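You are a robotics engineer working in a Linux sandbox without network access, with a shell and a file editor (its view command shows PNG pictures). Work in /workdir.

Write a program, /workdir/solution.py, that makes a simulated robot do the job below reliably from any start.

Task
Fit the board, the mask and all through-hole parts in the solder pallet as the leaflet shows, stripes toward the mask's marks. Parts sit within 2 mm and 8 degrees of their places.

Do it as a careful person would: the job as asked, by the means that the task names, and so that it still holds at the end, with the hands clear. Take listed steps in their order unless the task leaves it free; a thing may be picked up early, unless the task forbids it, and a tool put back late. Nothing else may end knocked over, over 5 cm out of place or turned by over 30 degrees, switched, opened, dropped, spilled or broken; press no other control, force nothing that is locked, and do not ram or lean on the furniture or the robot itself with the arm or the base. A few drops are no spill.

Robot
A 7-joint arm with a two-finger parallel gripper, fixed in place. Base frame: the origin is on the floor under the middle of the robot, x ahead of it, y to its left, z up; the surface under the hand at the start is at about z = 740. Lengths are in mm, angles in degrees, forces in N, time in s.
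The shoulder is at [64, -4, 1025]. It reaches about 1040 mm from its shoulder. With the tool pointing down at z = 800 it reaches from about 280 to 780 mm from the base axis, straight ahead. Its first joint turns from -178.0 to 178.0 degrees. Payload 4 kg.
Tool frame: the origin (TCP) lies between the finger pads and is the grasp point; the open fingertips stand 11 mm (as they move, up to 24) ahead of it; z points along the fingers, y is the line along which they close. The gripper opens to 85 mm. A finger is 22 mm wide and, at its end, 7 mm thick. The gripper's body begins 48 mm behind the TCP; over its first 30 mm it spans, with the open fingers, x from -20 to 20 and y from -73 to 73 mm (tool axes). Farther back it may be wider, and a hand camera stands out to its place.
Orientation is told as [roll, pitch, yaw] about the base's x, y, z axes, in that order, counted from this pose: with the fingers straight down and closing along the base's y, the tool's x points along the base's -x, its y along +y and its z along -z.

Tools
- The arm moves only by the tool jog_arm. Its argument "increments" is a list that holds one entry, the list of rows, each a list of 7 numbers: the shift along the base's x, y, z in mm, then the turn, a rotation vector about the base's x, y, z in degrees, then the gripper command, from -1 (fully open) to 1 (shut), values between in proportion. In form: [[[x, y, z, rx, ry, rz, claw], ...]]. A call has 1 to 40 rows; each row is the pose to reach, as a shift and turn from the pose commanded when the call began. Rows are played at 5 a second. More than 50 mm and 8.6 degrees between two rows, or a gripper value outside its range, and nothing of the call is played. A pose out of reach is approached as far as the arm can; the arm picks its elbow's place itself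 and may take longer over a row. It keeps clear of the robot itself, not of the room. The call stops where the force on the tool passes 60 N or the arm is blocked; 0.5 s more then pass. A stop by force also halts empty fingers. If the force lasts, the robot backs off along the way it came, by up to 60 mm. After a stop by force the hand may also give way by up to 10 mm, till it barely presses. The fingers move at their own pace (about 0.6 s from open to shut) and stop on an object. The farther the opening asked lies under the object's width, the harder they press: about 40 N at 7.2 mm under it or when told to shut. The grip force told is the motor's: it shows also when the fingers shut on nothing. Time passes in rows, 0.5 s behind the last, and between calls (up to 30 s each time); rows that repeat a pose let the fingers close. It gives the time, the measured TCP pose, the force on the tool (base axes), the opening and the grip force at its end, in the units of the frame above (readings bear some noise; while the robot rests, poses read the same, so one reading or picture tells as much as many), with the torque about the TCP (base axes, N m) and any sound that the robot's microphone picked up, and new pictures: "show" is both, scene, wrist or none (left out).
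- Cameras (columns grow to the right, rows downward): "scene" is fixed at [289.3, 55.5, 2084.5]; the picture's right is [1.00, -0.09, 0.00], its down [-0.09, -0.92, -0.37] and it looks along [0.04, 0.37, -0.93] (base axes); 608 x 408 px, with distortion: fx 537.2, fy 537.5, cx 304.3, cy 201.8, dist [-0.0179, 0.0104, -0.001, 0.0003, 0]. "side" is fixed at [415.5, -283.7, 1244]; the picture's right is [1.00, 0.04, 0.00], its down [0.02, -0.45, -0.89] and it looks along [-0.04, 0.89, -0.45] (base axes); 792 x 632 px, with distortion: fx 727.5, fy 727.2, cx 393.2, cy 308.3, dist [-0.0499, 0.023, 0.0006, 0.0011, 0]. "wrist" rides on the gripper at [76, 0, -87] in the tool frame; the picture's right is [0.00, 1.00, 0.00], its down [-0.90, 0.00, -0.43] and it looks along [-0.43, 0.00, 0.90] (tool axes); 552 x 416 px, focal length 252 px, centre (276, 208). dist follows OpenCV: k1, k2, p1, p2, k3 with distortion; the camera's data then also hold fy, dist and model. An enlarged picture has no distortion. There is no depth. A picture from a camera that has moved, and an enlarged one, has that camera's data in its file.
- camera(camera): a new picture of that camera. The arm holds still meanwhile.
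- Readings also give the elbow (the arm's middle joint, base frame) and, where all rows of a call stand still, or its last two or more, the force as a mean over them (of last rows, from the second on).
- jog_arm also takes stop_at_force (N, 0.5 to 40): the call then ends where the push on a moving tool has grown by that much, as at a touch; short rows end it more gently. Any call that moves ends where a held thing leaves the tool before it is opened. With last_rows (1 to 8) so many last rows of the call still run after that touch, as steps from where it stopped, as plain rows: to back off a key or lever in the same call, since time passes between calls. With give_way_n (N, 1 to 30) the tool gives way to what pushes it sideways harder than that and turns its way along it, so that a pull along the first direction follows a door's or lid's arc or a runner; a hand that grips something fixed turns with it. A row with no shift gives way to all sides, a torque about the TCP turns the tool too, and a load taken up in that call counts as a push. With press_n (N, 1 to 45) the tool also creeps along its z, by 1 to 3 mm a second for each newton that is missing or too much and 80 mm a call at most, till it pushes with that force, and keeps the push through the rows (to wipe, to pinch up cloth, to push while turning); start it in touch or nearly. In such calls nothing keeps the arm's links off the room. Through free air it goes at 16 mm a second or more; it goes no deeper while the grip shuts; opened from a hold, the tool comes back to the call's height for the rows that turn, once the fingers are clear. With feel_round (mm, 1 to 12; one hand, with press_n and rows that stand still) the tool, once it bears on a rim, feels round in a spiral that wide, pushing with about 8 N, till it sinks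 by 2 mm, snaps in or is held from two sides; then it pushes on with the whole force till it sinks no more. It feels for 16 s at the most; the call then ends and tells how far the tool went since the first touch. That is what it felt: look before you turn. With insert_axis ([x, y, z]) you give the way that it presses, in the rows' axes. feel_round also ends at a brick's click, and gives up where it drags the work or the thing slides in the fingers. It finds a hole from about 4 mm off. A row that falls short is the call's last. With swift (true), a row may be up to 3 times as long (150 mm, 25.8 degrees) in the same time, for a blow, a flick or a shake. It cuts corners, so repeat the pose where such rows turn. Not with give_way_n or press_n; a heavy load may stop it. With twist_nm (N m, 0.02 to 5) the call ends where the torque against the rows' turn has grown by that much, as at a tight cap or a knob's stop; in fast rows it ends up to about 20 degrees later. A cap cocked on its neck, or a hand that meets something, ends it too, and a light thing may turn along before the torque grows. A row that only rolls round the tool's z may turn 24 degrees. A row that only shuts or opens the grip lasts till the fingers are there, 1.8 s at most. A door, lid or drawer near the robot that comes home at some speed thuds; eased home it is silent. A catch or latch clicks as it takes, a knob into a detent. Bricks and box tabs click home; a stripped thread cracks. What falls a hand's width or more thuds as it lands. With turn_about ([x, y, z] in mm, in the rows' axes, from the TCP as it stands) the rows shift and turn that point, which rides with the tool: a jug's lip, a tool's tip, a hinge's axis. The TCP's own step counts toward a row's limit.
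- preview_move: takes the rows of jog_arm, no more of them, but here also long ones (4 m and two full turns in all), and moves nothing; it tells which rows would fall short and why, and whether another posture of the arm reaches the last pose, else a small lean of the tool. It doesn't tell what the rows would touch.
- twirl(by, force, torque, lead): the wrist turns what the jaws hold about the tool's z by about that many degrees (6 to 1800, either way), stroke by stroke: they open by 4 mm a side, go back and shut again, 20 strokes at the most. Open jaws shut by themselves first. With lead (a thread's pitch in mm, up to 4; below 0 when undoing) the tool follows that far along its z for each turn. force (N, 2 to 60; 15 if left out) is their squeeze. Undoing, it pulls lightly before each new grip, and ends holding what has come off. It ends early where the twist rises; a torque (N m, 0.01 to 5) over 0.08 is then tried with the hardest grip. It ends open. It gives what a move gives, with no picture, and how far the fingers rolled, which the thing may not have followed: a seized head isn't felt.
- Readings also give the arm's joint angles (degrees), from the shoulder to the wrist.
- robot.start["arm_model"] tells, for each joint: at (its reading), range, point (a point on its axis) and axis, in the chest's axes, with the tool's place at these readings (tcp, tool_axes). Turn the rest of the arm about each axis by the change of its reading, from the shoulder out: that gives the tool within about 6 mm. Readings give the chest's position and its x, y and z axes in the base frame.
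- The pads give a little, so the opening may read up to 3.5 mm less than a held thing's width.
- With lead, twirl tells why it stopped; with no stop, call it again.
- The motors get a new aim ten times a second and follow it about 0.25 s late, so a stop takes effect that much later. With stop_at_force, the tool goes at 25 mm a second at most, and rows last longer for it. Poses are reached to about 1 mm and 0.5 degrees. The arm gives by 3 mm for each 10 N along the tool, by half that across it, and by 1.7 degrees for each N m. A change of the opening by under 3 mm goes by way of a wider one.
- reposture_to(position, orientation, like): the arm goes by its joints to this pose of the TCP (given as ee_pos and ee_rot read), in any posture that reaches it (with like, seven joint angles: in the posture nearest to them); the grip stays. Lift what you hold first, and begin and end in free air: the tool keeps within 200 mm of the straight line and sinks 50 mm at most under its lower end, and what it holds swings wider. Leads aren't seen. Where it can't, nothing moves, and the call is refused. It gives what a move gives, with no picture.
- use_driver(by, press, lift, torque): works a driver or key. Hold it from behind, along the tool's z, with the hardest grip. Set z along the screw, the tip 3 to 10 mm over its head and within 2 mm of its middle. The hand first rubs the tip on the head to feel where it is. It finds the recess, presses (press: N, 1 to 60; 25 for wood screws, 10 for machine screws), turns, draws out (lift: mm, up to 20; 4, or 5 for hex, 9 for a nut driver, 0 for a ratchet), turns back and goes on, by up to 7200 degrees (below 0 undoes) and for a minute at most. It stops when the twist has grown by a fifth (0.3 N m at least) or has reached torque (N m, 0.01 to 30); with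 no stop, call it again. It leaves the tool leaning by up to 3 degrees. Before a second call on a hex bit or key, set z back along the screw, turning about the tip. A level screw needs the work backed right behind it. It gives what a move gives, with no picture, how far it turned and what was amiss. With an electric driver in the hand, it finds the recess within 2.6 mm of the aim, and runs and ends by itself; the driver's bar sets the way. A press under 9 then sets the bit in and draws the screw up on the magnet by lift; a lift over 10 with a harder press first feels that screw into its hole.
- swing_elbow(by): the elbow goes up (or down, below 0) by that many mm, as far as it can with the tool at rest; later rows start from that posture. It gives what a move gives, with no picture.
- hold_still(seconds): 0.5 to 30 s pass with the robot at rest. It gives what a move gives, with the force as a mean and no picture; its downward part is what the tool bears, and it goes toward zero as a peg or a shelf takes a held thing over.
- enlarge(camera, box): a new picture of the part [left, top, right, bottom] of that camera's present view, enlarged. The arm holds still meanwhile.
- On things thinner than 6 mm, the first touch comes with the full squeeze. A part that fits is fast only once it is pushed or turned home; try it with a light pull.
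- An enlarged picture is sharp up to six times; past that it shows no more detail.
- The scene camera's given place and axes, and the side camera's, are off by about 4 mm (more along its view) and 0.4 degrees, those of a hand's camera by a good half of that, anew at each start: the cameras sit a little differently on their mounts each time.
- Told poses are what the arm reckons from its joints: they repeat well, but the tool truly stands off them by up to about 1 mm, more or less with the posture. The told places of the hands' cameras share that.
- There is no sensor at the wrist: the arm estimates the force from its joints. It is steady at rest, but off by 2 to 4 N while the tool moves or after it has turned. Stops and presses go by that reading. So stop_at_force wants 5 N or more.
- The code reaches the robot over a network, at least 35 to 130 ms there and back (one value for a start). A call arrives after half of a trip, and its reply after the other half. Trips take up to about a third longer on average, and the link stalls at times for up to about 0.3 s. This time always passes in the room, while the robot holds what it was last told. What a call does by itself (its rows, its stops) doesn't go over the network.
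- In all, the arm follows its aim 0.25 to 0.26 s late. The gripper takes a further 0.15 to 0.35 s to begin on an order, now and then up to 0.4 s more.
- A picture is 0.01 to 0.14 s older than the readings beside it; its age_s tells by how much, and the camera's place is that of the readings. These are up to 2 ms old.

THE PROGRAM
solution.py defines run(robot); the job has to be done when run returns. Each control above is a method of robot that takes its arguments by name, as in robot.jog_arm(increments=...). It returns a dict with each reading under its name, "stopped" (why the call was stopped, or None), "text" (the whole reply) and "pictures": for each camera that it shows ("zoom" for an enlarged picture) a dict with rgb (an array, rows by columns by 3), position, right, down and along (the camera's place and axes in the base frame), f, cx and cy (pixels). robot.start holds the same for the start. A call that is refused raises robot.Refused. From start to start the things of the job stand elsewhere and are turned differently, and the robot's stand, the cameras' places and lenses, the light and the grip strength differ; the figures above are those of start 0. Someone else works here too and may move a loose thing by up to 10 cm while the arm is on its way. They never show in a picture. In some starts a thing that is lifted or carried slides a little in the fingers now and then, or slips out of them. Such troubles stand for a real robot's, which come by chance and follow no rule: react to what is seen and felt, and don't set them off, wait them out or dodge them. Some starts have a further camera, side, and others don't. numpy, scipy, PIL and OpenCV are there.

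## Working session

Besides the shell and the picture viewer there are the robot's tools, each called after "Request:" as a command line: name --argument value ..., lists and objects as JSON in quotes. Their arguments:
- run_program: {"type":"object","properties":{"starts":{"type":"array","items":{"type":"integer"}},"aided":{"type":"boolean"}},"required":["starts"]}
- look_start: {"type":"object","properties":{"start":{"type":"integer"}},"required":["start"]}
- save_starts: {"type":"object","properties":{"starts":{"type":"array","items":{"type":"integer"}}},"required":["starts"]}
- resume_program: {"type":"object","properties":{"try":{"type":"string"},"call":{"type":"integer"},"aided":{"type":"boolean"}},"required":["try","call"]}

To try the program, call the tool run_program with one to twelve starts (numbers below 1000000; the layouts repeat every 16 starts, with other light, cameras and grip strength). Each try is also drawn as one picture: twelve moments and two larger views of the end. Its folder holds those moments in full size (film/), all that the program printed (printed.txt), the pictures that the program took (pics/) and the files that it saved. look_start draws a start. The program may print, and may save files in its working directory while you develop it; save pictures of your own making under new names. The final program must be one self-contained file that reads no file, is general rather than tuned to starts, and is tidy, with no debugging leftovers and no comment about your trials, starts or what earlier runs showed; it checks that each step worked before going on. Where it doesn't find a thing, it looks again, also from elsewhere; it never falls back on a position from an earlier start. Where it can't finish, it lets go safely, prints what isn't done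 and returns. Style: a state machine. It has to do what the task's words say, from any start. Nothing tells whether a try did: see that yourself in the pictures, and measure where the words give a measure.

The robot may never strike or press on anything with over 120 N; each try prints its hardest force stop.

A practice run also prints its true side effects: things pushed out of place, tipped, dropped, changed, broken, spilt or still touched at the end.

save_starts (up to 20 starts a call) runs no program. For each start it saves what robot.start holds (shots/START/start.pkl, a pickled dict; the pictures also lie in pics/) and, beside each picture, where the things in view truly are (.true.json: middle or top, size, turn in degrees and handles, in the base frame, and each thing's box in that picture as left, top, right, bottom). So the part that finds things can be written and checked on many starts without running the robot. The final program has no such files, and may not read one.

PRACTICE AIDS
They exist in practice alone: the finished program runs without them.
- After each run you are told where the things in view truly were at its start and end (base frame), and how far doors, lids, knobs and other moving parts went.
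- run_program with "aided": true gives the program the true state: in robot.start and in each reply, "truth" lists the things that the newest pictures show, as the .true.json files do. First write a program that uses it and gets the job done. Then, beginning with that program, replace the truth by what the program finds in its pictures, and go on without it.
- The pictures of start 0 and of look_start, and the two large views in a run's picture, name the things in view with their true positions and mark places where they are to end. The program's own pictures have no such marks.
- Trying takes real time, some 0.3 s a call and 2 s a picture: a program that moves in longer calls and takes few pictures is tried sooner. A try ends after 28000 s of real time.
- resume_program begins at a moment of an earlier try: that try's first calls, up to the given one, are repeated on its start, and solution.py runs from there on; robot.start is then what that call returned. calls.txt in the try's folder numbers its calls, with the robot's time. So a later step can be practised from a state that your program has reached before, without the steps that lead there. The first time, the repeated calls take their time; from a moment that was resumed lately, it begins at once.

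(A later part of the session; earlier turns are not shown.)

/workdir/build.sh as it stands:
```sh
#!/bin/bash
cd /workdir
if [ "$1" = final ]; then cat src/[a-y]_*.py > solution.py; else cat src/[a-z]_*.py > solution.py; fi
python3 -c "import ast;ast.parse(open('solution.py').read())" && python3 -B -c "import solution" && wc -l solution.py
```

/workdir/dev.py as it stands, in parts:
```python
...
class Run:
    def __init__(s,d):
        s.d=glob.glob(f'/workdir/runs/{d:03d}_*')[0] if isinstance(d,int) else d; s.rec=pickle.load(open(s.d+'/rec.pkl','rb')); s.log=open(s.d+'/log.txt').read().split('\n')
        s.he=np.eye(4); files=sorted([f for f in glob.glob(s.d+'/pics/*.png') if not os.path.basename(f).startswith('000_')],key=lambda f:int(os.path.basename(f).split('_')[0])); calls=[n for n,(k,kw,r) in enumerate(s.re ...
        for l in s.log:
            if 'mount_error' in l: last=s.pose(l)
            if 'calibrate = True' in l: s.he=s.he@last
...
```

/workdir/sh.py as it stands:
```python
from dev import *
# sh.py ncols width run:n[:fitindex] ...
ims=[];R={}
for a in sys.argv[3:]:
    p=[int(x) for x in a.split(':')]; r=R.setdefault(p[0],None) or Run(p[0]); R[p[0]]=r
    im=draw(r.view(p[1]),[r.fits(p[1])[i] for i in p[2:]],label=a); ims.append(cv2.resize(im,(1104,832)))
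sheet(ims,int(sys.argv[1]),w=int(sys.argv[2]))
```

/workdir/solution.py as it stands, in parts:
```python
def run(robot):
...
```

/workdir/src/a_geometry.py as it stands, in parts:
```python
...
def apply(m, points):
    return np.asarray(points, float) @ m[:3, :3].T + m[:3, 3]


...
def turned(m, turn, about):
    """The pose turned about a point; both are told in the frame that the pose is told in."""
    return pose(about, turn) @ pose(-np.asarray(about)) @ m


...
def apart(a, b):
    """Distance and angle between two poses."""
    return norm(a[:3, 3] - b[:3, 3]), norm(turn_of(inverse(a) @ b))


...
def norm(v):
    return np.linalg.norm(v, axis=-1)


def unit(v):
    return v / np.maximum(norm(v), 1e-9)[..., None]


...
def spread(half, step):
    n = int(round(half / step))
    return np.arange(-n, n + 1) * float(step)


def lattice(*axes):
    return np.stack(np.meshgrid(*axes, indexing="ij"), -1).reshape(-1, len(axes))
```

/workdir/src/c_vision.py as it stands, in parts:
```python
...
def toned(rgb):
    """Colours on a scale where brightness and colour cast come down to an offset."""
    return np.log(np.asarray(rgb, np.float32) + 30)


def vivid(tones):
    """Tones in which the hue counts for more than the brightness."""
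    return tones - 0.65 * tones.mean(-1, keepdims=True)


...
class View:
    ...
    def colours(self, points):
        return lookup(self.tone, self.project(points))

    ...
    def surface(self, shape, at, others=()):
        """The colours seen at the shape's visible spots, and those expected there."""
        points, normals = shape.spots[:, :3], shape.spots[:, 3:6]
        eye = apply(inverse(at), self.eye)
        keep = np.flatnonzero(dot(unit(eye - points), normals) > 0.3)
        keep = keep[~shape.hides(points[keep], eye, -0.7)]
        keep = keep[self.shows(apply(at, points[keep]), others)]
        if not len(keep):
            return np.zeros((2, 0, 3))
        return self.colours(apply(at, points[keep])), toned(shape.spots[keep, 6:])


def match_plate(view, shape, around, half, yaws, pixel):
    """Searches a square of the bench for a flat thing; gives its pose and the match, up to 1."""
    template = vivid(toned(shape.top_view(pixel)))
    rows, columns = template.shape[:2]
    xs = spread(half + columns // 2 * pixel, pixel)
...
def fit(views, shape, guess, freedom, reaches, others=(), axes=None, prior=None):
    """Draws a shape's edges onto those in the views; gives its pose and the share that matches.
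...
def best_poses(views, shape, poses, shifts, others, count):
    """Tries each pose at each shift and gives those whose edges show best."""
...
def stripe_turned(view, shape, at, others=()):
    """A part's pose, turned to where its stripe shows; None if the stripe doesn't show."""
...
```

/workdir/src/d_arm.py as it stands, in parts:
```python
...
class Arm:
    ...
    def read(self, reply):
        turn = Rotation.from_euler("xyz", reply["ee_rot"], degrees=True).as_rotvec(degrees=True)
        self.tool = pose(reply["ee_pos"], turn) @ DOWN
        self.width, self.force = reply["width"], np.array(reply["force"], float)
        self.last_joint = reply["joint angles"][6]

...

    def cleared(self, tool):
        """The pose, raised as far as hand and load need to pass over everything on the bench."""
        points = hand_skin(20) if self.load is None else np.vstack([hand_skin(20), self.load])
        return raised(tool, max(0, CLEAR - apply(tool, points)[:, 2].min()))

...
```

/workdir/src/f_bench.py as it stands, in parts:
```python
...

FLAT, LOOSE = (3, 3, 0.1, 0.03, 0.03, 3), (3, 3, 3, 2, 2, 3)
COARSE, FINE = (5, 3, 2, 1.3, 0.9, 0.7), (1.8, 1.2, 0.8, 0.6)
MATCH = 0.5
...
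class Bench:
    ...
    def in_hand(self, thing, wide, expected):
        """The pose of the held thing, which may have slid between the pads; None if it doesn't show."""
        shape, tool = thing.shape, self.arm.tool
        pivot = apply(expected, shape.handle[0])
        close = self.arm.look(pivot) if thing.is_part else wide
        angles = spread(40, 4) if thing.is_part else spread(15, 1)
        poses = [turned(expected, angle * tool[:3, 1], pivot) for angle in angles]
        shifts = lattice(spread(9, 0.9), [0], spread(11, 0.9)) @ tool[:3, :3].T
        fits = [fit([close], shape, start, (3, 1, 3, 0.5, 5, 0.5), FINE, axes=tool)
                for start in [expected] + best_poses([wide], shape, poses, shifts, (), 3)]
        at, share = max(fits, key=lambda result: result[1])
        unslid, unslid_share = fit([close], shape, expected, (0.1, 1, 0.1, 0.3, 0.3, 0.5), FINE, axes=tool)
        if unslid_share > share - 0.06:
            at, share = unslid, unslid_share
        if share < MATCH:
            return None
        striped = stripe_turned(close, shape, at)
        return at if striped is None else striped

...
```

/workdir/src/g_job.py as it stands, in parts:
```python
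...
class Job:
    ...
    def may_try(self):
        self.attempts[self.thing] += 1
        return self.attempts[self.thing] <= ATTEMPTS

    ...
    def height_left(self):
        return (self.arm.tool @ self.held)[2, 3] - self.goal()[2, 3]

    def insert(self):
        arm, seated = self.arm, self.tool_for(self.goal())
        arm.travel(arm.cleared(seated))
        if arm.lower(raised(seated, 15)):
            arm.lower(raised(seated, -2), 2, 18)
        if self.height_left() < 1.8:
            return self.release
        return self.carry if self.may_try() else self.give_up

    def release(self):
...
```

```bash
cd /workdir && python3 - <<'E'
import re
def sub(f,a,b):
    s=open(f).read(); assert s.count(a)==1,(f,a,s.count(a)); open(f,'w').write(s.replace(a,b))
sub('src/c_vision.py','''        return self.colours(apply(at, points[keep])), toned(shape.spots[keep, 6:])
''','''        return self.colours(apply(at, points[keep])), toned(shape.spots[keep, 6:])

    def likeness(self, shape, at, others=()):
        """How well the colours seen on the shape agree with its own, up to 1."""
        seen, expected = self.surface(shape, at, others)
        return (1 / (1 + (norm(vivid(seen - expected)) / 0.45) ** 4)).sum() / (len(seen) + 1)
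''')
s=open('src/f_bench.py').read()
a=s.index('        angles = spread(40, 4) if thing.is_part'); b=s.index('        striped = stripe_turned(close, shape, at)')
s=s[:a]+'''        at, share = fit([close], shape, expected, PINCHED, FINE, axes=tool)
        shift = apply(at, shape.handle[0]) - pivot
        across = norm(np.cross(shift - tool[:3, 1] * dot(shift, tool[:3, 1]), unit(pivot - close.eye)))
        if share > 0.65 and across < 0.6 and norm(shift) < 2.5 and apart(at, expected)[1] < 1.5:
            if thing.is_part:
                at = fit([close], shape, expected, (0.05, 1, 0.05, 0.3, 0.1, 0.5), FINE, axes=tool)[0]
        else:
            angles = spread(40, 4) if thing.is_part else spread(15, 1)
            poses = [turned(expected, angle * tool[:3, 1], pivot) for angle in angles]
            shifts = lattice(spread(9, 0.9), [0], spread(11, 0.9)) @ tool[:3, :3].T
            fits = [fit([close], shape, start, PINCHED, FINE, axes=tool)
                    for start in [at] + best_poses([wide], shape, poses, shifts, (), 8)]
            at, share = max(fits, key=lambda result: result[1] + close.likeness(shape, result[0])
                            - apart(result[0], expected)[1] / 150)
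            if share < MATCH:
                return None
'''+s[b:]
s=s.replace("FLAT, LOOSE = (3, 3, 0.1, 0.03, 0.03, 3), (3, 3, 3, 2, 2, 3)","FLAT, LOOSE, PINCHED = (3, 3, 0.1, 0.03, 0.03, 3), (3, 3, 3, 2, 2, 3), (3, 1, 3, 0.5, 5, 0.5)")
open('src/f_bench.py','w').write(s)
sub('src/d_arm.py','''    def cleared(self, tool):''','''    def feel_in(self):
        """Presses lightly downward and feels round until the held thing sinks."""
        self.read(self.robot.jog_arm(increments=[[[0, 0, 0, 0, 0, 0, 1]] * 2],
                                     press_n=10, feel_round=2.5, insert_axis=[0, 0, -1]))
        self.aim, self.free_moves = self.tool, 0

    def cleared(self, tool):''')
sub('src/g_job.py','''        if self.height_left() < 1.8:
            return self.release
        return self.carry if self.may_try() else self.give_up
''','''        return self.release if self.height_left() < 1.8 else self.coax

    def coax(self):
        if self.thing.is_part and self.height_left() < MASK_TOP + 2:
            self.arm.feel_in()
        if self.height_left() < 2.3:
            return self.release
        return self.carry if self.may_try() else self.give_up
''')
E
./build.sh
```

```text
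1451 solution.py
```

Request:
run_program --starts '[2,3,4,5]' --aided true

```text
start 2: the program ran to its end; ended at 103 s after 59 calls; force stops 0; side effects: none; picture: runs/010_start2/film.png
truly, at the start (base frame, mm): black solder pallet middle [349.0, 633.0, 751.0], turned -34.0 degrees; green power board middle [38.0, 737.0, 754.0], turned -52.0 degrees; beige placing mask middle [175.0, 864.0, 754.0], turned -48.0 degrees; blue transformer middle [553.0, 512.0, 762.0], turned -49.0 degrees; large black capacitor middle [513.0, 476.0, 765.0], turned -49.0 degrees; large black capacitor middle [549.0, 436.0, 765.0], turned -49.0 degrees; large black capacitor middle [584.0, 395.0, 765.0], turned -49.0 degrees; purple capacitor middle [633.0, 422.0, 761.0], turned -49.0 degrees; purple capacitor middle [661.0, 391.0, 761.0], turned -49.0 degrees; upright ring choke middle [598.0, 461.0, 764.0], turned -49.0 degrees; yellow film capacitor middle [619.0, 356.0, 758.0], turned -49.0 degrees; yellow film capacitor middle [587.0, 329.0, 758.0], turned -49.0 degrees; black power relay middle [481.0, 449.0, 758.0], turned -49.0 degrees; black power relay middle [517.0, 408.0, 758.0], turned -49.0 degrees; black power relay middle [553.0, 368.0, 758.0], turned -49.0 degrees; grey screw terminal middle [451.0, 422.0, 757.0], turned -49.0 degrees
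truly, at the end (base frame, mm): black solder pallet middle [349.0, 633.0, 751.0], turned -34.0 degrees; green power board middle [-11.0, 801.0, 754.0], turned -52.0 degrees; beige placing mask middle [349.0, 633.0, 764.0], turned -34.0 degrees; blue transformer middle [553.0, 512.0, 762.0], turned -49.0 degrees; large black capacitor middle [513.0, 476.0, 765.0], turned -49.0 degrees; large black capacitor middle [549.0, 436.0, 765.0], turned -49.0 degrees; large black capacitor middle [584.0, 395.0, 765.0], turned -49.0 degrees; purple capacitor middle [633.0, 422.0, 761.0], turned -49.0 degrees; purple capacitor middle [661.0, 391.0, 761.0], turned -49.0 degrees; upright ring choke middle [598.0, 461.0, 764.0], turned -49.0 degrees; yellow film capacitor middle [619.0, 356.0, 758.0], turned -49.0 degrees; yellow film capacitor middle [587.0, 329.0, 758.0], turned -49.0 degrees; black power relay middle [481.0, 449.0, 758.0], turned -49.0 degrees; black power relay middle [517.0, 408.0, 758.0], turned -49.0 degrees; black power relay middle [553.0, 368.0, 758.0], turned -49.0 degrees; grey screw terminal middle [451.0, 422.0, 757.0], turned -49.0 degrees
Not fitted: board, transformer, large capacitor, large capacitor, large capacitor, purple capacitor, purple capacitor, ring choke, film capacitor, film capacitor, relay, relay, relay, screw terminal, screw terminal, screw terminal
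0 locat appro locat appro locat appro locat appro locat appro locat appro locat appro locat appro locat appro
2 give_
calls 59 t 102.5 real 91 cpu 15

start 3: the program ran to its end; ended at 46 s after 23 calls; force stops 0; side effects: none; picture: runs/010_start3/film.png
truly, at the start (base frame, mm): black solder pallet middle [323.0, 596.0, 751.0], turned -42.0 degrees; green power board middle [29.0, 721.0, 754.0], turned -49.0 degrees; beige placing mask middle [168.0, 859.0, 754.0], turned -40.0 degrees; blue transformer middle [509.0, 466.0, 762.0], turned -36.0 degrees; large black capacitor middle [477.0, 422.0, 765.0], turned -36.0 degrees; large black capacitor middle [521.0, 391.0, 765.0], turned -36.0 degrees; large black capacitor middle [565.0, 359.0, 765.0], turned -36.0 degrees; purple capacitor middle [606.0, 396.0, 761.0], turned -36.0 degrees; purple capacitor middle [641.0, 372.0, 761.0], turned -36.0 degrees; upright ring choke middle [564.0, 427.0, 764.0], turned -36.0 degrees; yellow film capacitor middle [608.0, 329.0, 758.0], turned -36.0 degrees; yellow film capacitor middle [583.0, 295.0, 758.0], turned -36.0 degrees; black power relay middle [453.0, 388.0, 758.0], turned -36.0 degrees; black power relay middle [497.0, 357.0, 758.0], turned -36.0 degrees; black power relay middle [541.0, 325.0, 758.0], turned -36.0 degrees; grey screw terminal middle [430.0, 355.0, 757.0], turned -36.0 degrees
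truly, at the end (base frame, mm): black solder pallet middle [323.0, 596.0, 751.0], turned -42.0 degrees; green power board middle [29.0, 721.0, 754.0], turned -49.0 degrees; beige placing mask middle [168.0, 859.0, 754.0], turned -40.0 degrees; blue transformer middle [509.0, 466.0, 762.0], turned -36.0 degrees; large black capacitor middle [477.0, 422.0, 765.0], turned -36.0 degrees; large black capacitor middle [521.0, 391.0, 765.0], turned -36.0 degrees; large black capacitor middle [565.0, 359.0, 765.0], turned -36.0 degrees; purple capacitor middle [606.0, 396.0, 761.0], turned -36.0 degrees; purple capacitor middle [641.0, 372.0, 761.0], turned -36.0 degrees; upright ring choke middle [564.0, 427.0, 764.0], turned -36.0 degrees; yellow film capacitor middle [608.0, 329.0, 758.0], turned -36.0 degrees; yellow film capacitor middle [583.0, 295.0, 758.0], turned -36.0 degrees; black power relay middle [453.0, 388.0, 758.0], turned -36.0 degrees; black power relay middle [497.0, 357.0, 758.0], turned -36.0 degrees; black power relay middle [541.0, 325.0, 758.0], turned -36.0 degrees; grey screw terminal middle [430.0, 355.0, 757.0], turned -36.0 degrees
Not fitted: board, mask, transformer, large capacitor, large capacitor, large capacitor, purple capacitor, purple capacitor, ring choke, film capacitor, film capacitor, relay, relay, relay, screw terminal, screw terminal, screw terminal
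calls 23 t 46.1 real 38 cpu 5

start 4: the program ran to its end; ended at 129 s after 65 calls; force stops 0; side effects: psu transformer is still touched; picture: runs/010_start4/film.png
truly, at the start (base frame, mm): black solder pallet middle [296.0, 578.0, 751.0], turned -41.0 degrees; green power board middle [44.0, 738.0, 754.0], turned -31.0 degrees; beige placing mask middle [194.0, 859.0, 754.0], turned -45.0 degrees; blue transformer middle [498.0, 467.0, 762.0], turned -32.0 degrees; large black capacitor middle [470.0, 421.0, 765.0], turned -32.0 degrees; large black capacitor middle [516.0, 393.0, 765.0], turned -32.0 degrees; large black capacitor middle [562.0, 365.0, 765.0], turned -32.0 degrees; purple capacitor middle [600.0, 404.0, 761.0], turned -32.0 degrees; purple capacitor middle [636.0, 382.0, 761.0], turned -32.0 degrees; upright ring choke middle [556.0, 432.0, 764.0], turned -32.0 degrees; yellow film capacitor middle [606.0, 338.0, 758.0], turned -32.0 degrees; yellow film capacitor middle [584.0, 302.0, 758.0], turned -32.0 degrees; black power relay middle [448.0, 386.0, 758.0], turned -32.0 degrees; black power relay middle [494.0, 357.0, 758.0], turned -32.0 degrees; black power relay middle [540.0, 329.0, 758.0], turned -32.0 degrees; grey screw terminal middle [427.0, 352.0, 757.0], turned -32.0 degrees
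truly, at the end (base frame, mm): black solder pallet middle [296.0, 578.0, 751.0], turned -41.0 degrees; green power board middle [296.0, 578.0, 764.0], turned -41.0 degrees; beige placing mask middle [297.0, 578.0, 766.0], turned -41.0 degrees; blue transformer middle [269.0, 666.0, 813.0], turned -41.0 degrees; large black capacitor middle [470.0, 421.0, 765.0], turned -32.0 degrees; large black capacitor middle [516.0, 393.0, 765.0], turned -32.0 degrees; large black capacitor middle [562.0, 365.0, 765.0], turned -32.0 degrees; purple capacitor middle [600.0, 404.0, 761.0], turned -32.0 degrees; purple capacitor middle [636.0, 382.0, 761.0], turned -32.0 degrees; upright ring choke middle [556.0, 432.0, 764.0], turned -32.0 degrees; yellow film capacitor middle [606.0, 338.0, 758.0], turned -32.0 degrees; yellow film capacitor middle [584.0, 302.0, 758.0], turned -32.0 degrees; black power relay middle [448.0, 386.0, 758.0], turned -32.0 degrees; black power relay middle [494.0, 357.0, 758.0], turned -32.0 degrees; black power relay middle [540.0, 329.0, 758.0], turned -32.0 degrees; grey screw terminal middle [427.0, 352.0, 757.0], turned -32.0 degrees
Not fitted: transformer, large capacitor, large capacitor, large capacitor, purple capacitor, purple capacitor, ring choke, film capacitor, film capacitor, relay, relay, relay, screw terminal, screw terminal, screw terminal
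2 appro grasp carry align give_
calls 65 t 128.5 real 112 cpu 9

start 5: the program ran to its end; ended at 80 s after 39 calls; force stops 0; side effects: none; picture: runs/010_start5/film.png
truly, at the start (base frame, mm): black solder pallet middle [306.0, 584.0, 751.0], turned -45.0 degrees; green power board middle [42.0, 719.0, 754.0], turned -52.0 degrees; beige placing mask middle [160.0, 871.0, 754.0], turned -45.0 degrees; blue transformer middle [545.0, 499.0, 762.0], turned -24.0 degrees; large black capacitor middle [523.0, 449.0, 765.0], turned -24.0 degrees; large black capacitor middle [572.0, 427.0, 765.0], turned -24.0 degrees; large black capacitor middle [622.0, 405.0, 765.0], turned -24.0 degrees; purple capacitor middle [655.0, 449.0, 761.0], turned -24.0 degrees; purple capacitor middle [693.0, 432.0, 761.0], turned -24.0 degrees; upright ring choke middle [607.0, 471.0, 764.0], turned -24.0 degrees; yellow film capacitor middle [669.0, 384.0, 758.0], turned -24.0 degrees; yellow film capacitor middle [652.0, 345.0, 758.0], turned -24.0 degrees; black power relay middle [506.0, 411.0, 758.0], turned -24.0 degrees; black power relay middle [555.0, 389.0, 758.0], turned -24.0 degrees; black power relay middle [604.0, 367.0, 758.0], turned -24.0 degrees; grey screw terminal middle [489.0, 375.0, 757.0], turned -24.0 degrees
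truly, at the end (base frame, mm): black solder pallet middle [306.0, 584.0, 751.0], turned -45.0 degrees; green power board middle [42.0, 719.0, 754.0], turned -52.0 degrees; beige placing mask middle [160.0, 871.0, 754.0], turned -45.0 degrees; blue transformer middle [545.0, 499.0, 762.0], turned -24.0 degrees; large black capacitor middle [523.0, 449.0, 765.0], turned -24.0 degrees; large black capacitor middle [572.0, 427.0, 765.0], turned -24.0 degrees; large black capacitor middle [622.0, 405.0, 765.0], turned -24.0 degrees; purple capacitor middle [655.0, 449.0, 761.0], turned -24.0 degrees; purple capacitor middle [693.0, 432.0, 761.0], turned -24.0 degrees; upright ring choke middle [607.0, 471.0, 764.0], turned -24.0 degrees; yellow film capacitor middle [669.0, 384.0, 758.0], turned -24.0 degrees; yellow film capacitor middle [652.0, 345.0, 758.0], turned -24.0 degrees; black power relay middle [506.0, 411.0, 758.0], turned -24.0 degrees; black power relay middle [555.0, 389.0, 758.0], turned -24.0 degrees; black power relay middle [604.0, 367.0, 758.0], turned -24.0 degrees; grey screw terminal middle [489.0, 375.0, 757.0], turned -24.0 degrees
Not fitted: board, mask, transformer, large capacitor, large capacitor, large capacitor, purple capacitor, purple capacitor, ring choke, film capacitor, film capacitor, relay, relay, relay, screw terminal, screw terminal, screw terminal
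calls 39 t 80.0 real 60 cpu 6
```

```bash
cd /workdir && cat > lg.sh <<'E'
#!/bin/bash
# lg.sh run.start from to [grep -v pattern]
r=${1%%.*}; s=${1##*.}; [ "$r" = "$1" ] && s='*'
awk -v a=$2 -v b=$3 '$1>=a && $1<=b' /workdir/runs/$(printf %03d $r)_start$s/log.txt | grep -Ev "${4:-match_plate|stripe_turned|  fit |CHOOSE}" | tr -s ' ' | cut -c1-230
E
python3 - <<'E'
s=open('dev.py').read()
s=s.replace("s.d=glob.glob(f'/workdir/runs/{d:03d}_*')[0] if isinstance(d,int) else d;","a=str(d).split('.'); s.d=glob.glob(f'/workdir/runs/{int(a[0]):03d}_start'+(a[1] if a[1:] else '*'))[0];")
open('dev.py','w').write(s)
s=open('sh.py').read()
s=s.replace("p=[int(x) for x in a.split(':')];","p=[int(x) if i else x for i,x in enumerate(a.split(':'))];")
open('sh.py','w').write(s)
E
./lg.sh 10.2 15 24; echo; ./lg.sh 10.3 0 30 'stripe|CHOO'; echo; ./lg.sh 10.4 62 66 'stripe'; echo; ./lg.sh 10.5 0 40 'stripe|jog|match'
```

```text
 15 mount_error pallet = ([-0.34 -1.15 4.59] [ 0.06 -0.04 -0.08], [348.69 632.78 739.76] [ 0. 0. -33.83], 0.29) 
 15 calibrate = True 2.5s
 16 jog 21 [ 168.5 -281.3 -28.9 -6.4 -23.7 84.6 -1. ] -> [489.5, 360.9, 865.0] [0.9, 20.1, -138.0] F [-2.3, -2.0, 0.7] w 85.3 j7 26 t 37.9 
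 17 locate_plate tray = True 0.6s
 17 == LOCATE 0 board t 37.9
 18 jog 22 [-471.5 320.7 3.8 7. 15.6 2.7 -1. ] -> [18.0, 681.4, 868.8] [-15.4, 12.7, -139.7] F [0.6, -2.5, 1.1] w 85.3 j7 -32 t 43.5 
 19 jog 1 [ 0. 0. 0. 0. 0. 0. -1.] -> [18.0, 681.4, 869.0] [-15.4, 12.7, -139.7] F [0.4, -2.5, 1.0] w 85.3 j7 -32 t 44.2 
 20 locate_plate board = True 0.6s
 20 == APPROACH 0 board t 44.2
 20 choose_grip board = Grip [-32. -1.36 30.81] [ 0. 30. -90.] 30 42 
 21 jog 8 [ -1.8 78.9 -46.1 -0.3 -22.4 -7.3 0. ] -> [16.2, 761.1, 822.3] [0.2, 29.9, -141.3] F [-1.0, -2.9, 1.2] w 41.6 j7 -58 t 47.1 
 22 confirm board = False 
 22 == LOCATE 0 board t 47.1
 23 jog 9 [ -2.2 -92.2 47.1 1. 23.6 4.1 -1. ] -> [14.1, 668.2, 869.6] [-16.2, 11.6, -142.9] F [-0.6, -2.2, 0.3] w 85.3 j7 -34 t 50.0 

 0 == SURVEY None t 0
 1 match_plate pallet = ([324.54 598.22 740. ] [ 0. 0. -40.], 0.58) 
 1 match_plate board = ([ 37.07 721.35 740. ] [ 0. 0. -48.], 0.79) 
 1 match_plate mask = ([170.77 863.01 740. ] [ 0. 0. -40.], 0.87) 
 1 match_plate tray = ([540.5 364.05 740. ] [ 0. 0. -32.], 0.88) 
 1 == CALIBRATE None t 0
 2 jog 22 [ 80.6 105.1 -154.7 17.8 12.5 -117.1 -1. ] -> [277.2, 520.2, 880.6] [-1.5, 18.0, -118.7] F [1.8, -6.4, 1.6] w 85.3 j7 14 t 5.9 
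 3 jog 8 [ 8. 10.4 -15.3 3.2 2.8 -11.1 -1. ] -> [284.8, 530.3, 865.1] [-5.7, 19.1, -130.9] F [2.2, -4.6, 1.3] w 85.3 j7 7 t 8.2 
 4 match_plate pallet = ([321.97 595.16 740. ] [ 0. 0. -40.], 0.65) 
 4 match_plate pallet = ([322.12 592.33 740. ] [ 0. 0. -42.], 0.64) 
 4 fit pallet = ([320.99 593.96 737.38] [ -0.37 -0.13 -41.81], 0.85) d [ 0.42 0.05 -0.15] [-0.37 -0.13 0.19] 
 4 match_plate pallet = ([321.97 595.16 740. ] [ 0. 0. 140.], 0.60) 
 4 match_plate pallet = ([322.12 592.33 740. ] [ 0. 0. 138.], 0.60) 
 4 fit pallet = ([321.01 594.03 737.38] [ 0.41 0.16 138.18], 0.73) d [-0.39 -0.12 -0.15] [0.41 0.16 0.18] 
 4 fit pallet = ([321.02 593.76 737.19] [ -0. 0. -41.73], 0.79) d [ 0.15 -0.13 -0.19] [-0. 0. 0.08] 
 4 locate_plate pallet = True 0.8s
 5 jog 9 [ 23.5 34.5 21.1 -19.3 5.4 16.1 -1. ] -> [308.8, 564.7, 886.2] [-0.1, 0.1, -113.8] F [1.1, -5.5, -0.7] w 85.3 j7 11 t 11.5 
 6 match_plate pallet = ([318.03 596.43 737.19] [ 0. 0. -41.73], 0.60) 
 6 match_plate pallet = ([316.7 594.93 737.19] [ 0. 0. -41.73], 0.58) 
 6 fit pallet = ([321.22 593.02 738.4 ] [ -0.43 -0.34 -41.81], 0.94) d [-0.61 0.36 -1.25] [-0.43 -0.34 -0.08] 
 7 jog 22 [ 43.3 26.9 0. -0. -0.1 109.4 -1. ] -> [352.1, 591.6, 886.1] [0.1, 0.1, -4.2] F [-0.6, 0.3, 0.9] w 85.3 j7 112 t 17.0 
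 8 jog 4 [ 0.2 0.1 0. -0. -0. 0.6 -1. ] -> [352.1, 592.4, 886.4] [0.1, 0.1, -3.8] F [-0.3, -1.6, 1.2] w 85.3 j7 113 t 18.4 
 9 match_plate pallet = ([332.63 588.76 737.19] [ 0. 0. -41.73], 0.56) 
 9 match_plate pallet = ([329.81 588.65 737.19] [ 0. 0. -42.73], 0.53) 
 9 fit pallet = ([324.69 593.62 738.44] [ 0. -0.34 -41.92], 0.91) d [-0.31 0.24 -1.19] [ 0. -0.34 0.06] 
 10 jog 18 [-51.3 -99.4 -38.7 36.4 5.6 -62.9 -1. ] -> [301.1, 492.7, 847.5] [26.3, 24.0, -63.2] F [-1.2, -3.9, 2.4] w 85.3 j7 72 t 23.1 
 11 match_plate pallet = ([326.99 588.44 737.19] [ 0. 0. -41.73], 0.59) 
 11 match_plate pallet = ([324.16 588.38 737.19] [ 0. 0. -43.73], 0.56) 
 11 fit pallet = ([322.76 593.18 736.93] [ -0.17 -0.24 -41.92], 0.93) d [-0.12 0.29 -0.26] [-0.17 -0.24 0.31] 
 12 jog 21 [-40.6 17.6 -0.2 20.8 47.2 -73.7 -1. ] -> [260.1, 510.6, 847.4] [-26.1, 23.8, -164.0] F [0.8, -5.7, 2.1] w 85.3 j7 21 t 28.6 
 13 match_plate pallet = ([321.02 593.76 737.19] [ 0. 0. -41.73], 0.61) 
 13 match_plate pallet = ([321.02 593.76 737.19] [ 0. 0. -41.73], 0.58) 
 13 fit pallet = ([320.34 595.44 737.59] [ -0.34 0. -41.72], 0.93) d [-0.62 -0.32 0.4 ] [-0.34 0. 0.01] 
 14 jog 18 [ 38. 104.9 38.8 -20.5 30.6 -62.9 -1. ] -> [298.2, 615.5, 886.0] [-0.1, -0.1, 136.4] F [2.1, -5.1, 1.1] w 85.3 j7 55 t 33.9 
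 15 match_plate pallet = ([317.71 602.07 737.19] [ 0. 0. -41.73], 0.64) 
 15 match_plate pallet = ([314.88 601.91 737.19] [ 0. 0. -41.73], 0.63) 
 15 fit pallet = ([321.83 597.32 738.59] [ -0.12 0.07 -41.84], 0.90) d [-0.35 -0.44 1.39] [-0.12 0.07 -0.11] 
 15 mount_error pallet = ([ 1.23 -0.54 -1.31] [ 0.3 -0.03 -0.09], [322.75 594.74 739.01] [ 0. 0. -41.77], 0.41) 
 15 calibrate = True 2.3s
 16 jog 22 [ 188. -306.6 -20.8 -5.4 -22.2 100.5 -1. ] -> [486.6, 308.4, 865.7] [7.3, 18.7, -120.9] F [-0.4, -5.4, 0.2] w 85.3 j7 149 t 39.5 
 17 jog 2 [ 0. 0. 0. -0. -0. 0. -1.] -> [486.5, 308.5, 865.6] [7.3, 18.7, -120.9] F [-0.6, -5.1, 0.6] w 85.3 j7 149 t 40.5 
 18 match_plate tray = ([540.5 364.05 740. ] [0. 0. 0.], 0) 
 18 match_plate tray = ([540.5 364.05 740. ] [0. 0. 0.], 0) 
 18 fit tray = ([534.03 355.82 725.23] [ 0. 0. -3.], 0) d [0. 0. 0.] [ 0. 0. -0.] 
 18 match_plate tray = ([540.5 364.05 740. ] [0. 0. 0.], 0) 
 18 match_plate tray = ([540.5 364.05 740. ] [0. 0. 0.], 0) 
 18 fit tray = ([534.03 355.82 725.23] [ 0. 0. -3.], 0) d [0. 0. 0.] [ 0. 0. -0.] 
 19 match_plate tray = ([540.5 364.05 740. ] [ 0. 0. -32.], 0.56) 
 20 jog 4 [-0. 0. -0. -0. -0. 0. -1.] -> [486.5, 308.5, 865.6] [7.3, 18.7, -120.9] F [-1.1, -5.7, 0.8] w 85.3 j7 149 t 42.4 
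 21 match_plate tray = ([540.5 364.05 740. ] [0. 0. 0.], 0) 
 21 match_plate tray = ([540.5 364.05 740. ] [0. 0. 0.], 0) 
 21 fit tray = ([534.03 355.82 725.23] [ 0. 0. -3.], 0) d [0. 0. 0.] [ 0. 0. -0.] 
 21 match_plate tray = ([540.5 364.05 740. ] [0. 0. 0.], 0) 
 21 match_plate tray = ([540.5 364.05 740. ] [0. 0. 0.], 0) 
 21 fit tray = ([534.03 355.82 725.23] [ 0. 0. -3.], 0) d [0. 0. 0.] [ 0. 0. -0.] 
 22 match_plate tray = ([510.04 314.5 740. ] [0. 0. 0.], 0) 
 23 jog 21 [ -32.3 -187. 134.6 -21.8 3.6 86.1 -1. ] -> [474.2, 236.7, 916.5] [10.1, 7.4, -88.3] F [1.0, -3.8, 1.3] w 85.3 j7 175 t 46.1 
 23 !! None {'out of reach, approached as far as the arm can': 'row 8 (row 8: joint 6, 7 at its end (1 is at the shoulder); short by 8.0 mm and 3.0 degrees)'}
 23 == GIVE_UP None t 46.1

 62 jog 5 [ 0. 0. 8. 0. 0. -0. 1.] -> [498.4, 469.8, 790.7] [-0.1, 5.1, -121.6] F [0.9, 1.6, -0.8] w 40.8 j7 8 t 123.4 
 63 jog 22 [-227.8 197.5 43.1 0.1 0.1 -9.6 1. ] -> [270.2, 667.7, 834.4] [-0.1, 5.1, -131.1] F [1.3, 0.7, -1.5] w 40.8 j7 -26 t 128.5 
 63 == ALIGN 2 transformer t 128.5
 65 fit transformer = ([267.79 665.95 799.71] [ 0.24 -0. -41.21], 0.97) d [-0.6 -0.48 -0.43] [ 0.21 -0. -0.07] 
 65 fit transformer = ([268.02 666.35 800.16] [ 0.05 0.02 -41.21], 0.96) d [-0.69 -0.04 0.02] [ 0.02 0.02 -0.06] 
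 65 in_hand transformer = [268.02 666.35 800.16] [ 0.05 0.02 -41.21] slid [-0.04 -0.68 -0.03] [0.01 0.02 0.06] 
 65 fit mask = ([295.37 578.85 751.31] [ -0. -0. -41.35], 0.43) d [-0.57 0.29 0.05] [-0. -0. -0.01] 
 65 match_plate mask = ([295.6 578.26 751.26] [ 0. 0. -41.34], 0.37) 
 65 match_plate mask = ([296.9 579.78 751.26] [ 0. 0. -40.34], 0.40) 
 65 fit mask = ([295.42 579.09 751.94] [ -0.06 -0.07 -41.35], 0.51) d [-0.52 0.62 0.68] [-0.06 -0.07 -0.26] 
 65 fit mask = ([295.37 578.88 751.29] [ -0. -0. -41.37], 0.41) d [ 0.11 -0.19 0.03] [-0. -0. -0.02] 
 65 track_pallet transformer = False 0.6s
 65 == GIVE_UP 2 transformer t 128.5

 0 == SURVEY None t 0
 1 == CALIBRATE None t 0
 4 fit pallet = ([304.86 583.65 734.92] [ -0.08 -0.05 134.91], 0.64) d [-0.53 0.02 -0.15] [-0.08 -0.05 -0.09] 
 4 fit pallet = ([304.78 583.61 734.95] [ 0.12 0.02 -45.1 ], 0.77) d [ 0.57 -0.1 -0.12] [ 0.12 0.02 -0.1 ] 
 4 fit pallet = ([304.82 583.66 734.97] [ 0. 0. -45.09], 0.77) d [-0.01 0.06 0.02] [0. 0. 0.01] 
 4 locate_plate pallet = True 0.8s
 6 fit pallet = ([304.74 581.45 735.77] [ 0.1 -0.05 -45.06], 0.92) d [-0.83 0.38 0.81] [ 0.1 -0.05 -0.22] 
 9 fit pallet = ([310.07 583.75 735.77] [ 0. 0.16 -45.18], 0.93) d [ 0.01 -0.21 0.8 ] [ 0. 0.16 -0.09] 
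 11 fit pallet = ([308.87 583.53 735.01] [ 0.22 0.14 -45.08], 0.93) d [ 0.26 -0.27 0.04] [0.22 0.14 0.02] 
 13 fit pallet = ([304.66 585.71 735.38] [ 0.06 -0.09 -45.18], 0.90) d [-0.51 0.28 0.42] [ 0.06 -0.09 -0.09] 
 15 fit pallet = ([304.6 586.98 735.56] [ -0.1 -0.08 -45.03], 0.89) d [-0.96 0.21 0.59] [-0.1 -0.08 -0.19] 
 15 mount_error pallet = ([ 0.92 -1.79 -5.23] [-0.12 -0.1 -0.05], [306.74 584.3 739.83] [ 0. 0. -45.09], 0.27) 
 15 calibrate = True 2.5s
 18 fit tray = ([595.28 398.56 725.28] [ 0. 0. -3.], 0) d [0. 0. 0.] [ 0. 0. -0.] 
 18 fit tray = ([595.28 398.56 725.28] [ 0. 0. -3.], 0) d [0. 0. 0.] [ 0. 0. -0.] 
 24 fit tray = ([595.24 398.55 725.27] [ 0. 0. -3.], 0) d [0. 0. 0.] [ 0. 0. -0.] 
 24 fit tray = ([595.24 398.55 725.27] [ 0. 0. -3.], 0) d [0. 0. 0.] [ 0. 0. -0.] 
 31 fit tray = ([595.27 398.56 725.28] [ 0. 0. -3.], 0) d [0. 0. 0.] [ 0. 0. -0.] 
 31 fit tray = ([595.27 398.56 725.28] [ 0. 0. -3.], 0) d [0. 0. 0.] [ 0. 0. -0.] 
 38 fit tray = ([595.29 398.57 725.28] [ 0. 0. -3.], 0) d [ 0. -0. 0.] [ 0. 0. -0.] 
 38 fit tray = ([595.29 398.57 725.28] [ 0. 0. -3.], 0) d [ 0. -0. 0.] [ 0. 0. -0.] 
 39 locate_plate tray = False 1.6s
 39 == GIVE_UP None t 80.0
```

```bash
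cd /workdir && python3 - <<'E'
from dev import *
for k in ('10.3','10.5','10.2','10.4'):
    r=Run(k); print(k)
    for n,(kk,kw,x) in enumerate(r.rec[:24]):
        if 'ee_pos' in x: print(n,x['ee_pos'],x['ee_rot'],x['joint angles'],x['elbow'])
print(r.rec[0][2]['arm_model'])
E
python3 sh.py 3 660 10.2:20:-1 10.2:22:-1 10.4:65:-1; ./lg.sh 10.2 20 28 'stripe|jog|match'
```

```text
10.3
0 [196.8, 415.2, 1035.1] [-0.1, 0.1, 0.0] [71.3, 18.5, -0.5, 86.1, 0.1, 75.5, 108.3] [107.9, 125.0, 1424.0]
2 [277.2, 520.2, 880.6] [-1.5, 18.0, -118.7] [82.7, 33.9, 23.1, 98.1, -23.6, 34.0, 14.1] [96.0, 234.3, 1373.0]
3 [284.8, 530.3, 865.1] [-5.7, 19.1, -130.9] [82.6, 36.0, 23.7, 98.8, -28.5, 30.2, 7.2] [98.0, 246.8, 1364.1]
5 [308.8, 564.7, 886.2] [-0.1, 0.1, -113.8] [76.2, 50.3, 23.2, 60.3, -18.6, 72.5, 11.0] [143.1, 315.0, 1291.9]
7 [352.1, 591.6, 886.1] [0.1, 0.1, -4.2] [63.8, 56.5, 0.7, 44.7, -0.8, 78.7, 112.5] [220.0, 311.9, 1256.9]
8 [352.1, 592.4, 886.4] [0.1, 0.1, -3.8] [63.8, 56.6, 0.6, 44.5, -0.7, 78.8, 112.9] [219.9, 313.0, 1255.9]
10 [301.1, 492.7, 847.5] [26.3, 24.0, -63.2] [55.3, 33.1, -10.1, 119.8, -22.0, -8.1, 71.9] [195.2, 185.1, 1377.9]
12 [260.1, 510.6, 847.4] [-26.1, 23.8, -164.0] [50.3, 35.8, -26.6, 119.2, -63.3, -17.6, 21.4] [220.0, 184.0, 1367.9]
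14 [298.2, 615.5, 886.0] [-0.1, -0.1, 136.4] [58.0, 60.5, -35.3, 43.8, -149.5, -82.1, 54.6] [258.8, 306.2, 1235.0]
16 [486.6, 308.4, 865.7] [7.3, 18.7, -120.9] [0.4, 42.7, -54.7, 106.8, -117.5, -39.6, 149.2] [342.0, -6.1, 1337.0]
17 [486.5, 308.5, 865.6] [7.3, 18.7, -120.9] [0.5, 42.7, -54.7, 106.8, -117.5, -39.6, 149.2] [342.0, -6.1, 1337.0]
20 [486.5, 308.5, 865.6] [7.3, 18.7, -120.9] [0.5, 42.7, -54.7, 106.8, -117.5, -39.6, 149.2] [342.0, -6.1, 1337.0]
23 [474.2, 236.7, 916.5] [10.1, 7.4, -88.3] [-5.9, 88.4, -124.7, 104.1, -88.7, -117.0, 175.3] [477.1, -57.9, 1042.0]
10.5
0 [427.0, 133.6, 1008.1] [0.2, -0.1, -0.1] [-18.2, 20.6, -51.5, 97.1, 16.9, 70.4, 142.7] [194.0, -52.0, 1420.1]
2 [296.0, 478.9, 881.5] [-1.7, 17.5, -118.5] [53.5, 30.8, -13.6, 102.5, 12.0, 30.3, -11.8] [191.9, 169.0, 1387.1]
3 [278.1, 525.0, 865.5] [-7.0, 18.6, -135.1] [63.6, 34.3, -6.0, 99.4, 9.0, 26.8, -29.3] [169.9, 210.0, 1373.3]
5 [292.8, 554.5, 884.1] [-0.1, 0.0, -112.9] [60.8, 48.3, -13.5, 64.0, 10.7, 68.8, -6.7] [218.1, 271.0, 1306.1]
7 [335.7, 582.5, 884.1] [0.0, 0.1, -3.5] [52.2, 58.3, -35.7, 49.7, 30.3, 79.2, 97.4] [284.0, 277.0, 1248.8]
8 [335.7, 582.5, 883.9] [0.0, 0.1, -3.0] [52.2, 58.3, -35.8, 49.7, 30.4, 79.2, 97.8] [284.0, 277.0, 1248.8]
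10 [286.1, 482.9, 845.2] [26.3, 23.8, -62.1] [66.7, 31.6, 4.1, 122.9, 23.2, -10.1, 24.2] [152.0, 201.1, 1383.1]
12 [245.6, 499.3, 845.9] [-26.2, 23.9, -163.4] [67.1, 31.8, -4.7, 122.8, -24.4, -10.2, -22.6] [151.2, 202.1, 1383.1]
14 [282.4, 604.8, 884.0] [-0.4, 0.1, 137.3] [84.4, 56.9, 39.7, 52.2, -32.8, 79.6, -96.2] [102.1, 352.1, 1251.1]
16 [549.2, 352.5, 866.0] [9.6, 17.3, -113.2] [40.1, 37.6, 7.6, 92.3, -10.6, 31.0, 38.6] [260.1, 161.1, 1358.1]
17 [550.7, 350.8, 866.3] [10.1, 17.4, -112.4] [39.8, 37.4, 7.4, 92.7, -10.3, 30.4, 39.3] [260.0, 160.1, 1358.0]
21 [454.5, 121.4, 999.6] [-0.3, -0.2, -35.0] [9.5, 17.4, -10.2, 95.0, 3.6, 68.1, 124.5] [184.2, 15.0, 1427.2]
23 [551.0, 351.0, 866.4] [10.0, 17.3, -112.6] [39.8, 37.5, 7.3, 92.3, -10.0, 30.8, 38.8] [261.0, 159.9, 1358.0]
10.2
0 [399.8, 210.3, 1074.9] [0.1, -0.1, 0.0] [4.3, 15.5, -36.1, 86.3, 9.1, 81.1, 139.1] [169.1, 2.0, 1430.9]
2 [315.3, 554.6, 872.7] [-0.9, 19.2, -117.3] [61.8, 38.3, -5.4, 89.3, 6.0, 33.4, -7.0] [188.1, 227.1, 1356.0]
3 [311.4, 568.8, 864.7] [-3.0, 19.8, -122.5] [63.6, 39.8, -3.9, 88.3, 4.6, 32.0, -11.6] [184.1, 238.0, 1348.8]
5 [335.9, 602.8, 893.3] [-0.1, 0.0, -114.5] [63.5, 57.2, -5.7, 42.3, 4.8, 80.6, -1.9] [223.1, 314.0, 1253.2]
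7 [374.5, 617.8, 893.3] [4.5, -1.7, -5.3] [55.6, 60.0, -25.0, 40.0, 22.4, 78.3, 103.1] [269.9, 295.9, 1237.1]
8 [374.7, 617.8, 893.8] [4.5, -1.8, -4.9] [55.6, 60.0, -25.1, 39.9, 22.4, 78.4, 103.6] [270.2, 295.9, 1237.9]
10 [327.6, 530.7, 854.3] [26.6, 23.8, -63.7] [60.3, 35.2, -2.7, 111.1, 10.5, -1.4, 38.0] [185.0, 207.9, 1368.9]
12 [286.7, 549.0, 854.8] [-26.4, 24.2, -165.3] [69.4, 35.0, 1.3, 111.4, -37.5, -2.0, -10.3] [150.1, 224.1, 1369.1]
14 [321.2, 641.8, 893.6] [-4.8, -1.6, 135.5] [81.6, 61.1, 46.1, 42.8, -40.3, 81.7, -96.7] [120.9, 366.0, 1224.1]
16 [489.5, 360.9, 865.0] [0.9, 20.1, -138.0] [54.9, 34.3, 22.1, 101.9, -27.5, 28.0, 25.7] [201.9, 192.0, 1370.9]
18 [18.0, 681.4, 868.8] [-15.4, 12.7, -139.7] [108.0, 48.1, 27.9, 74.0, -29.6, 44.1, -31.8] [-31.9, 301.9, 1303.1]
19 [18.0, 681.4, 869.0] [-15.4, 12.7, -139.7] [108.0, 48.1, 27.9, 74.1, -29.6, 44.1, -31.8] [-32.0, 302.0, 1303.9]
21 [16.2, 761.1, 822.3] [0.2, 29.9, -141.3] [117.3, 71.0, 47.0, 42.5, -19.2, 60.5, -57.6] [-116.0, 357.9, 1157.1]
23 [14.1, 668.2, 869.6] [-16.2, 11.6, -142.9] [109.4, 46.7, 28.7, 77.3, -30.7, 42.9, -34.0] [-37.2, 293.0, 1311.1]
10.4
0 [393.7, 188.6, 1054.3] [0.0, 0.0, 0.0] [0.2, 13.9, -36.9, 92.1, 8.5, 76.9, 141.8] [156.9, -6.0, 1434.1]
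2 [266.8, 477.0, 881.3] [-1.8, 18.1, -118.4] [60.4, 28.7, -8.2, 106.0, 8.3, 27.6, -11.8] [163.9, 172.0, 1394.1]
3 [254.7, 505.7, 864.8] [-6.3, 19.1, -131.2] [67.2, 31.6, -2.9, 105.0, 5.6, 23.5, -24.2] [150.1, 201.2, 1383.1]
5 [285.6, 549.9, 892.1] [-0.3, -0.2, -112.2] [62.9, 46.6, -9.6, 65.2, 7.1, 69.0, -4.3] [203.9, 268.9, 1315.0]
7 [328.7, 577.3, 891.4] [0.2, 0.0, -2.1] [52.8, 56.1, -33.1, 51.9, 27.5, 78.1, 99.1] [275.2, 272.9, 1261.9]
8 [328.6, 577.4, 891.7] [0.2, 0.0, -2.2] [52.8, 56.1, -33.0, 51.9, 27.5, 78.1, 99.0] [275.2, 272.9, 1261.9]
10 [280.1, 477.2, 853.1] [26.4, 23.7, -61.4] [65.2, 30.0, 1.8, 123.9, 19.0, -9.2, 29.3] [152.9, 189.1, 1389.0]
12 [238.9, 495.0, 853.0] [-26.4, 23.8, -162.9] [66.2, 30.4, -6.5, 123.7, -28.6, -10.1, -18.3] [150.8, 191.9, 1388.0]
14 [274.3, 600.4, 892.1] [0.0, 0.1, 137.6] [86.1, 56.3, 42.8, 53.3, -34.8, 80.9, -95.1] [91.0, 350.9, 1255.0]
16 [474.2, 307.2, 865.1] [7.0, 18.7, -121.2] [44.3, 29.0, 11.5, 110.3, -17.2, 22.1, 37.3] [211.1, 138.8, 1392.2]
17 [474.2, 307.2, 865.0] [7.0, 18.7, -121.2] [44.4, 29.0, 11.5, 110.3, -17.2, 22.1, 37.3] [211.2, 139.9, 1392.0]
19 [20.1, 662.4, 866.1] [-11.3, 16.4, -123.8] [104.8, 45.1, 20.4, 78.8, -22.1, 39.7, -19.9] [-11.0, 291.0, 1320.0]
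20 [20.1, 662.4, 866.4] [-11.3, 16.4, -123.8] [104.8, 45.1, 20.4, 78.8, -22.1, 39.7, -19.9] [-11.0, 291.0, 1320.0]
22 [15.5, 755.5, 822.8] [0.2, 19.8, -120.7] [107.7, 64.4, 28.3, 46.4, -15.4, 56.7, -32.2] [-50.1, 365.0, 1204.2]
{'at': [0.24, 13.85, -36.87, 92.08, 8.48, 76.87, 141.78], 'range': [[-175.0, 175.0], [-126.0, 126.0], [-175.0, 175.0], [2.0, 145.0], [-175.0, 175.0], [-117.0, 117.0], [-175.0, 175.0]], 'point': [[60.0, 0.0, -128.4], [60.0, -5.4, 0.0], [110.4, -11.5, 204.3], [157.0, -6.2, 409.4], [312.8, 124.5, 363.1], [393.7, 188.5, 339.1], [393.6, 188.7, 171.6]], 'axis': [[0.0, 0.0, 1.0], [-0.0042, 1.0, 0.0], [-0.2394, -0.001, -0.9709], [-0.5859, 0.7976, 0.1436], [-0.765, -0.6028, 0.2267], [-0.6189, 0.7855, 0.0001], [-0.0003, -0.0004, 1.0]], 'slides': [False, False, False, False, False, False, False], 'tcp': [393.7, 188.7, 29.6], 'tool_axes': [[-1.0, -0.0003, -0.0003], [-0.0003, 1.0, 0.0004], [0.0003, 0.0004, -1.0]]}
 20 fit board = ([ 37.34 736.38 740.47] [ -0.16 -0.08 -51.39], 0.93) d [ 0.95 -0.18 0.47] [-0.16 -0.08 0.36] 
 20 fit board = ([ 37.26 736.46 740.56] [ 0.12 0.21 128.61], 0.85) d [-0.84 0.19 0.56] [0.12 0.21 0.36] 
 20 fit board = ([ 37.3 736.3 740.45] [ -0. -0. -51.4], 0.91) d [ 0.03 -0.08 -0.03] [-0. -0. -0.01] 
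 20 locate_plate board = True 0.6s
 20 == APPROACH 0 board t 44.2
 20 choose_grip board = Grip [-32. -1.36 30.81] [ 0. 30. -90.] 30 42 
 22 fit board = ([ 39.29 737.35 740.47] [ -0.01 0.01 -51.49], 0.39) d [0.42 2.21 0.03] [-0.01 0.01 -0.09] 
 22 confirm board = False 
 22 == LOCATE 0 board t 47.1
 24 fit board = ([-11.33 800.54 740.4 ] [ -0.04 0.04 -51.47], 0.90) d [-0.65 -0.15 -0.05] [-0.04 0.04 -0.08] 
 24 fit board = ([-11.63 800.91 740.36] [ -0.01 0.15 128.5 ], 0.79) d [ 1.02 -0.08 -0.09] [-0.01 0.15 -0.1 ] 
 26 fit board = ([-11.54 801.36 740.28] [ 0.01 -0.05 -51.47], 0.94) d [-0.88 0.1 -0.16] [ 0.01 -0.05 0. ] 
 26 fit board = ([-11.62 801.41 740.35] [ -0.07 0.14 128.52], 0.85) d [-0.31 0.62 -0.1 ] [-0.07 0.14 -0.01] 
 26 fit board = ([-11.51 801.34 740.26] [ 0. -0. -51.46], 0.94) d [ 0.03 0.01 -0.02] [ 0. -0. 0.01] 
 26 locate_plate board = True 1.5s
 26 == APPROACH 0 board t 52.4
 26 choose_grip board = None 
 26 == LOCATE 0 board t 52.4
 28 fit board = ([-11.49 801.07 740.36] [ -0.02 -0.05 -51.49], 0.93) d [ 0.22 -0.15 0.1 ] [-0.02 -0.05 -0.03] 
 28 fit board = ([-11.57 801.12 740.44] [ -0.03 0.14 128.5 ], 0.84) d [-0.13 0.18 0.17] [-0.03 0.14 -0.03] 
 28 fit board = ([-11.47 801.04 740.34] [ -0. -0. -51.48], 0.93) d [ 0.03 -0.01 -0.02] [-0. -0. 0.01] 
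 28 locate_plate board = True 0.9s
 28 == APPROACH 0 board t 54.7
 28 choose_grip board = None 
 28 == LOCATE 0 board t 54.7
```

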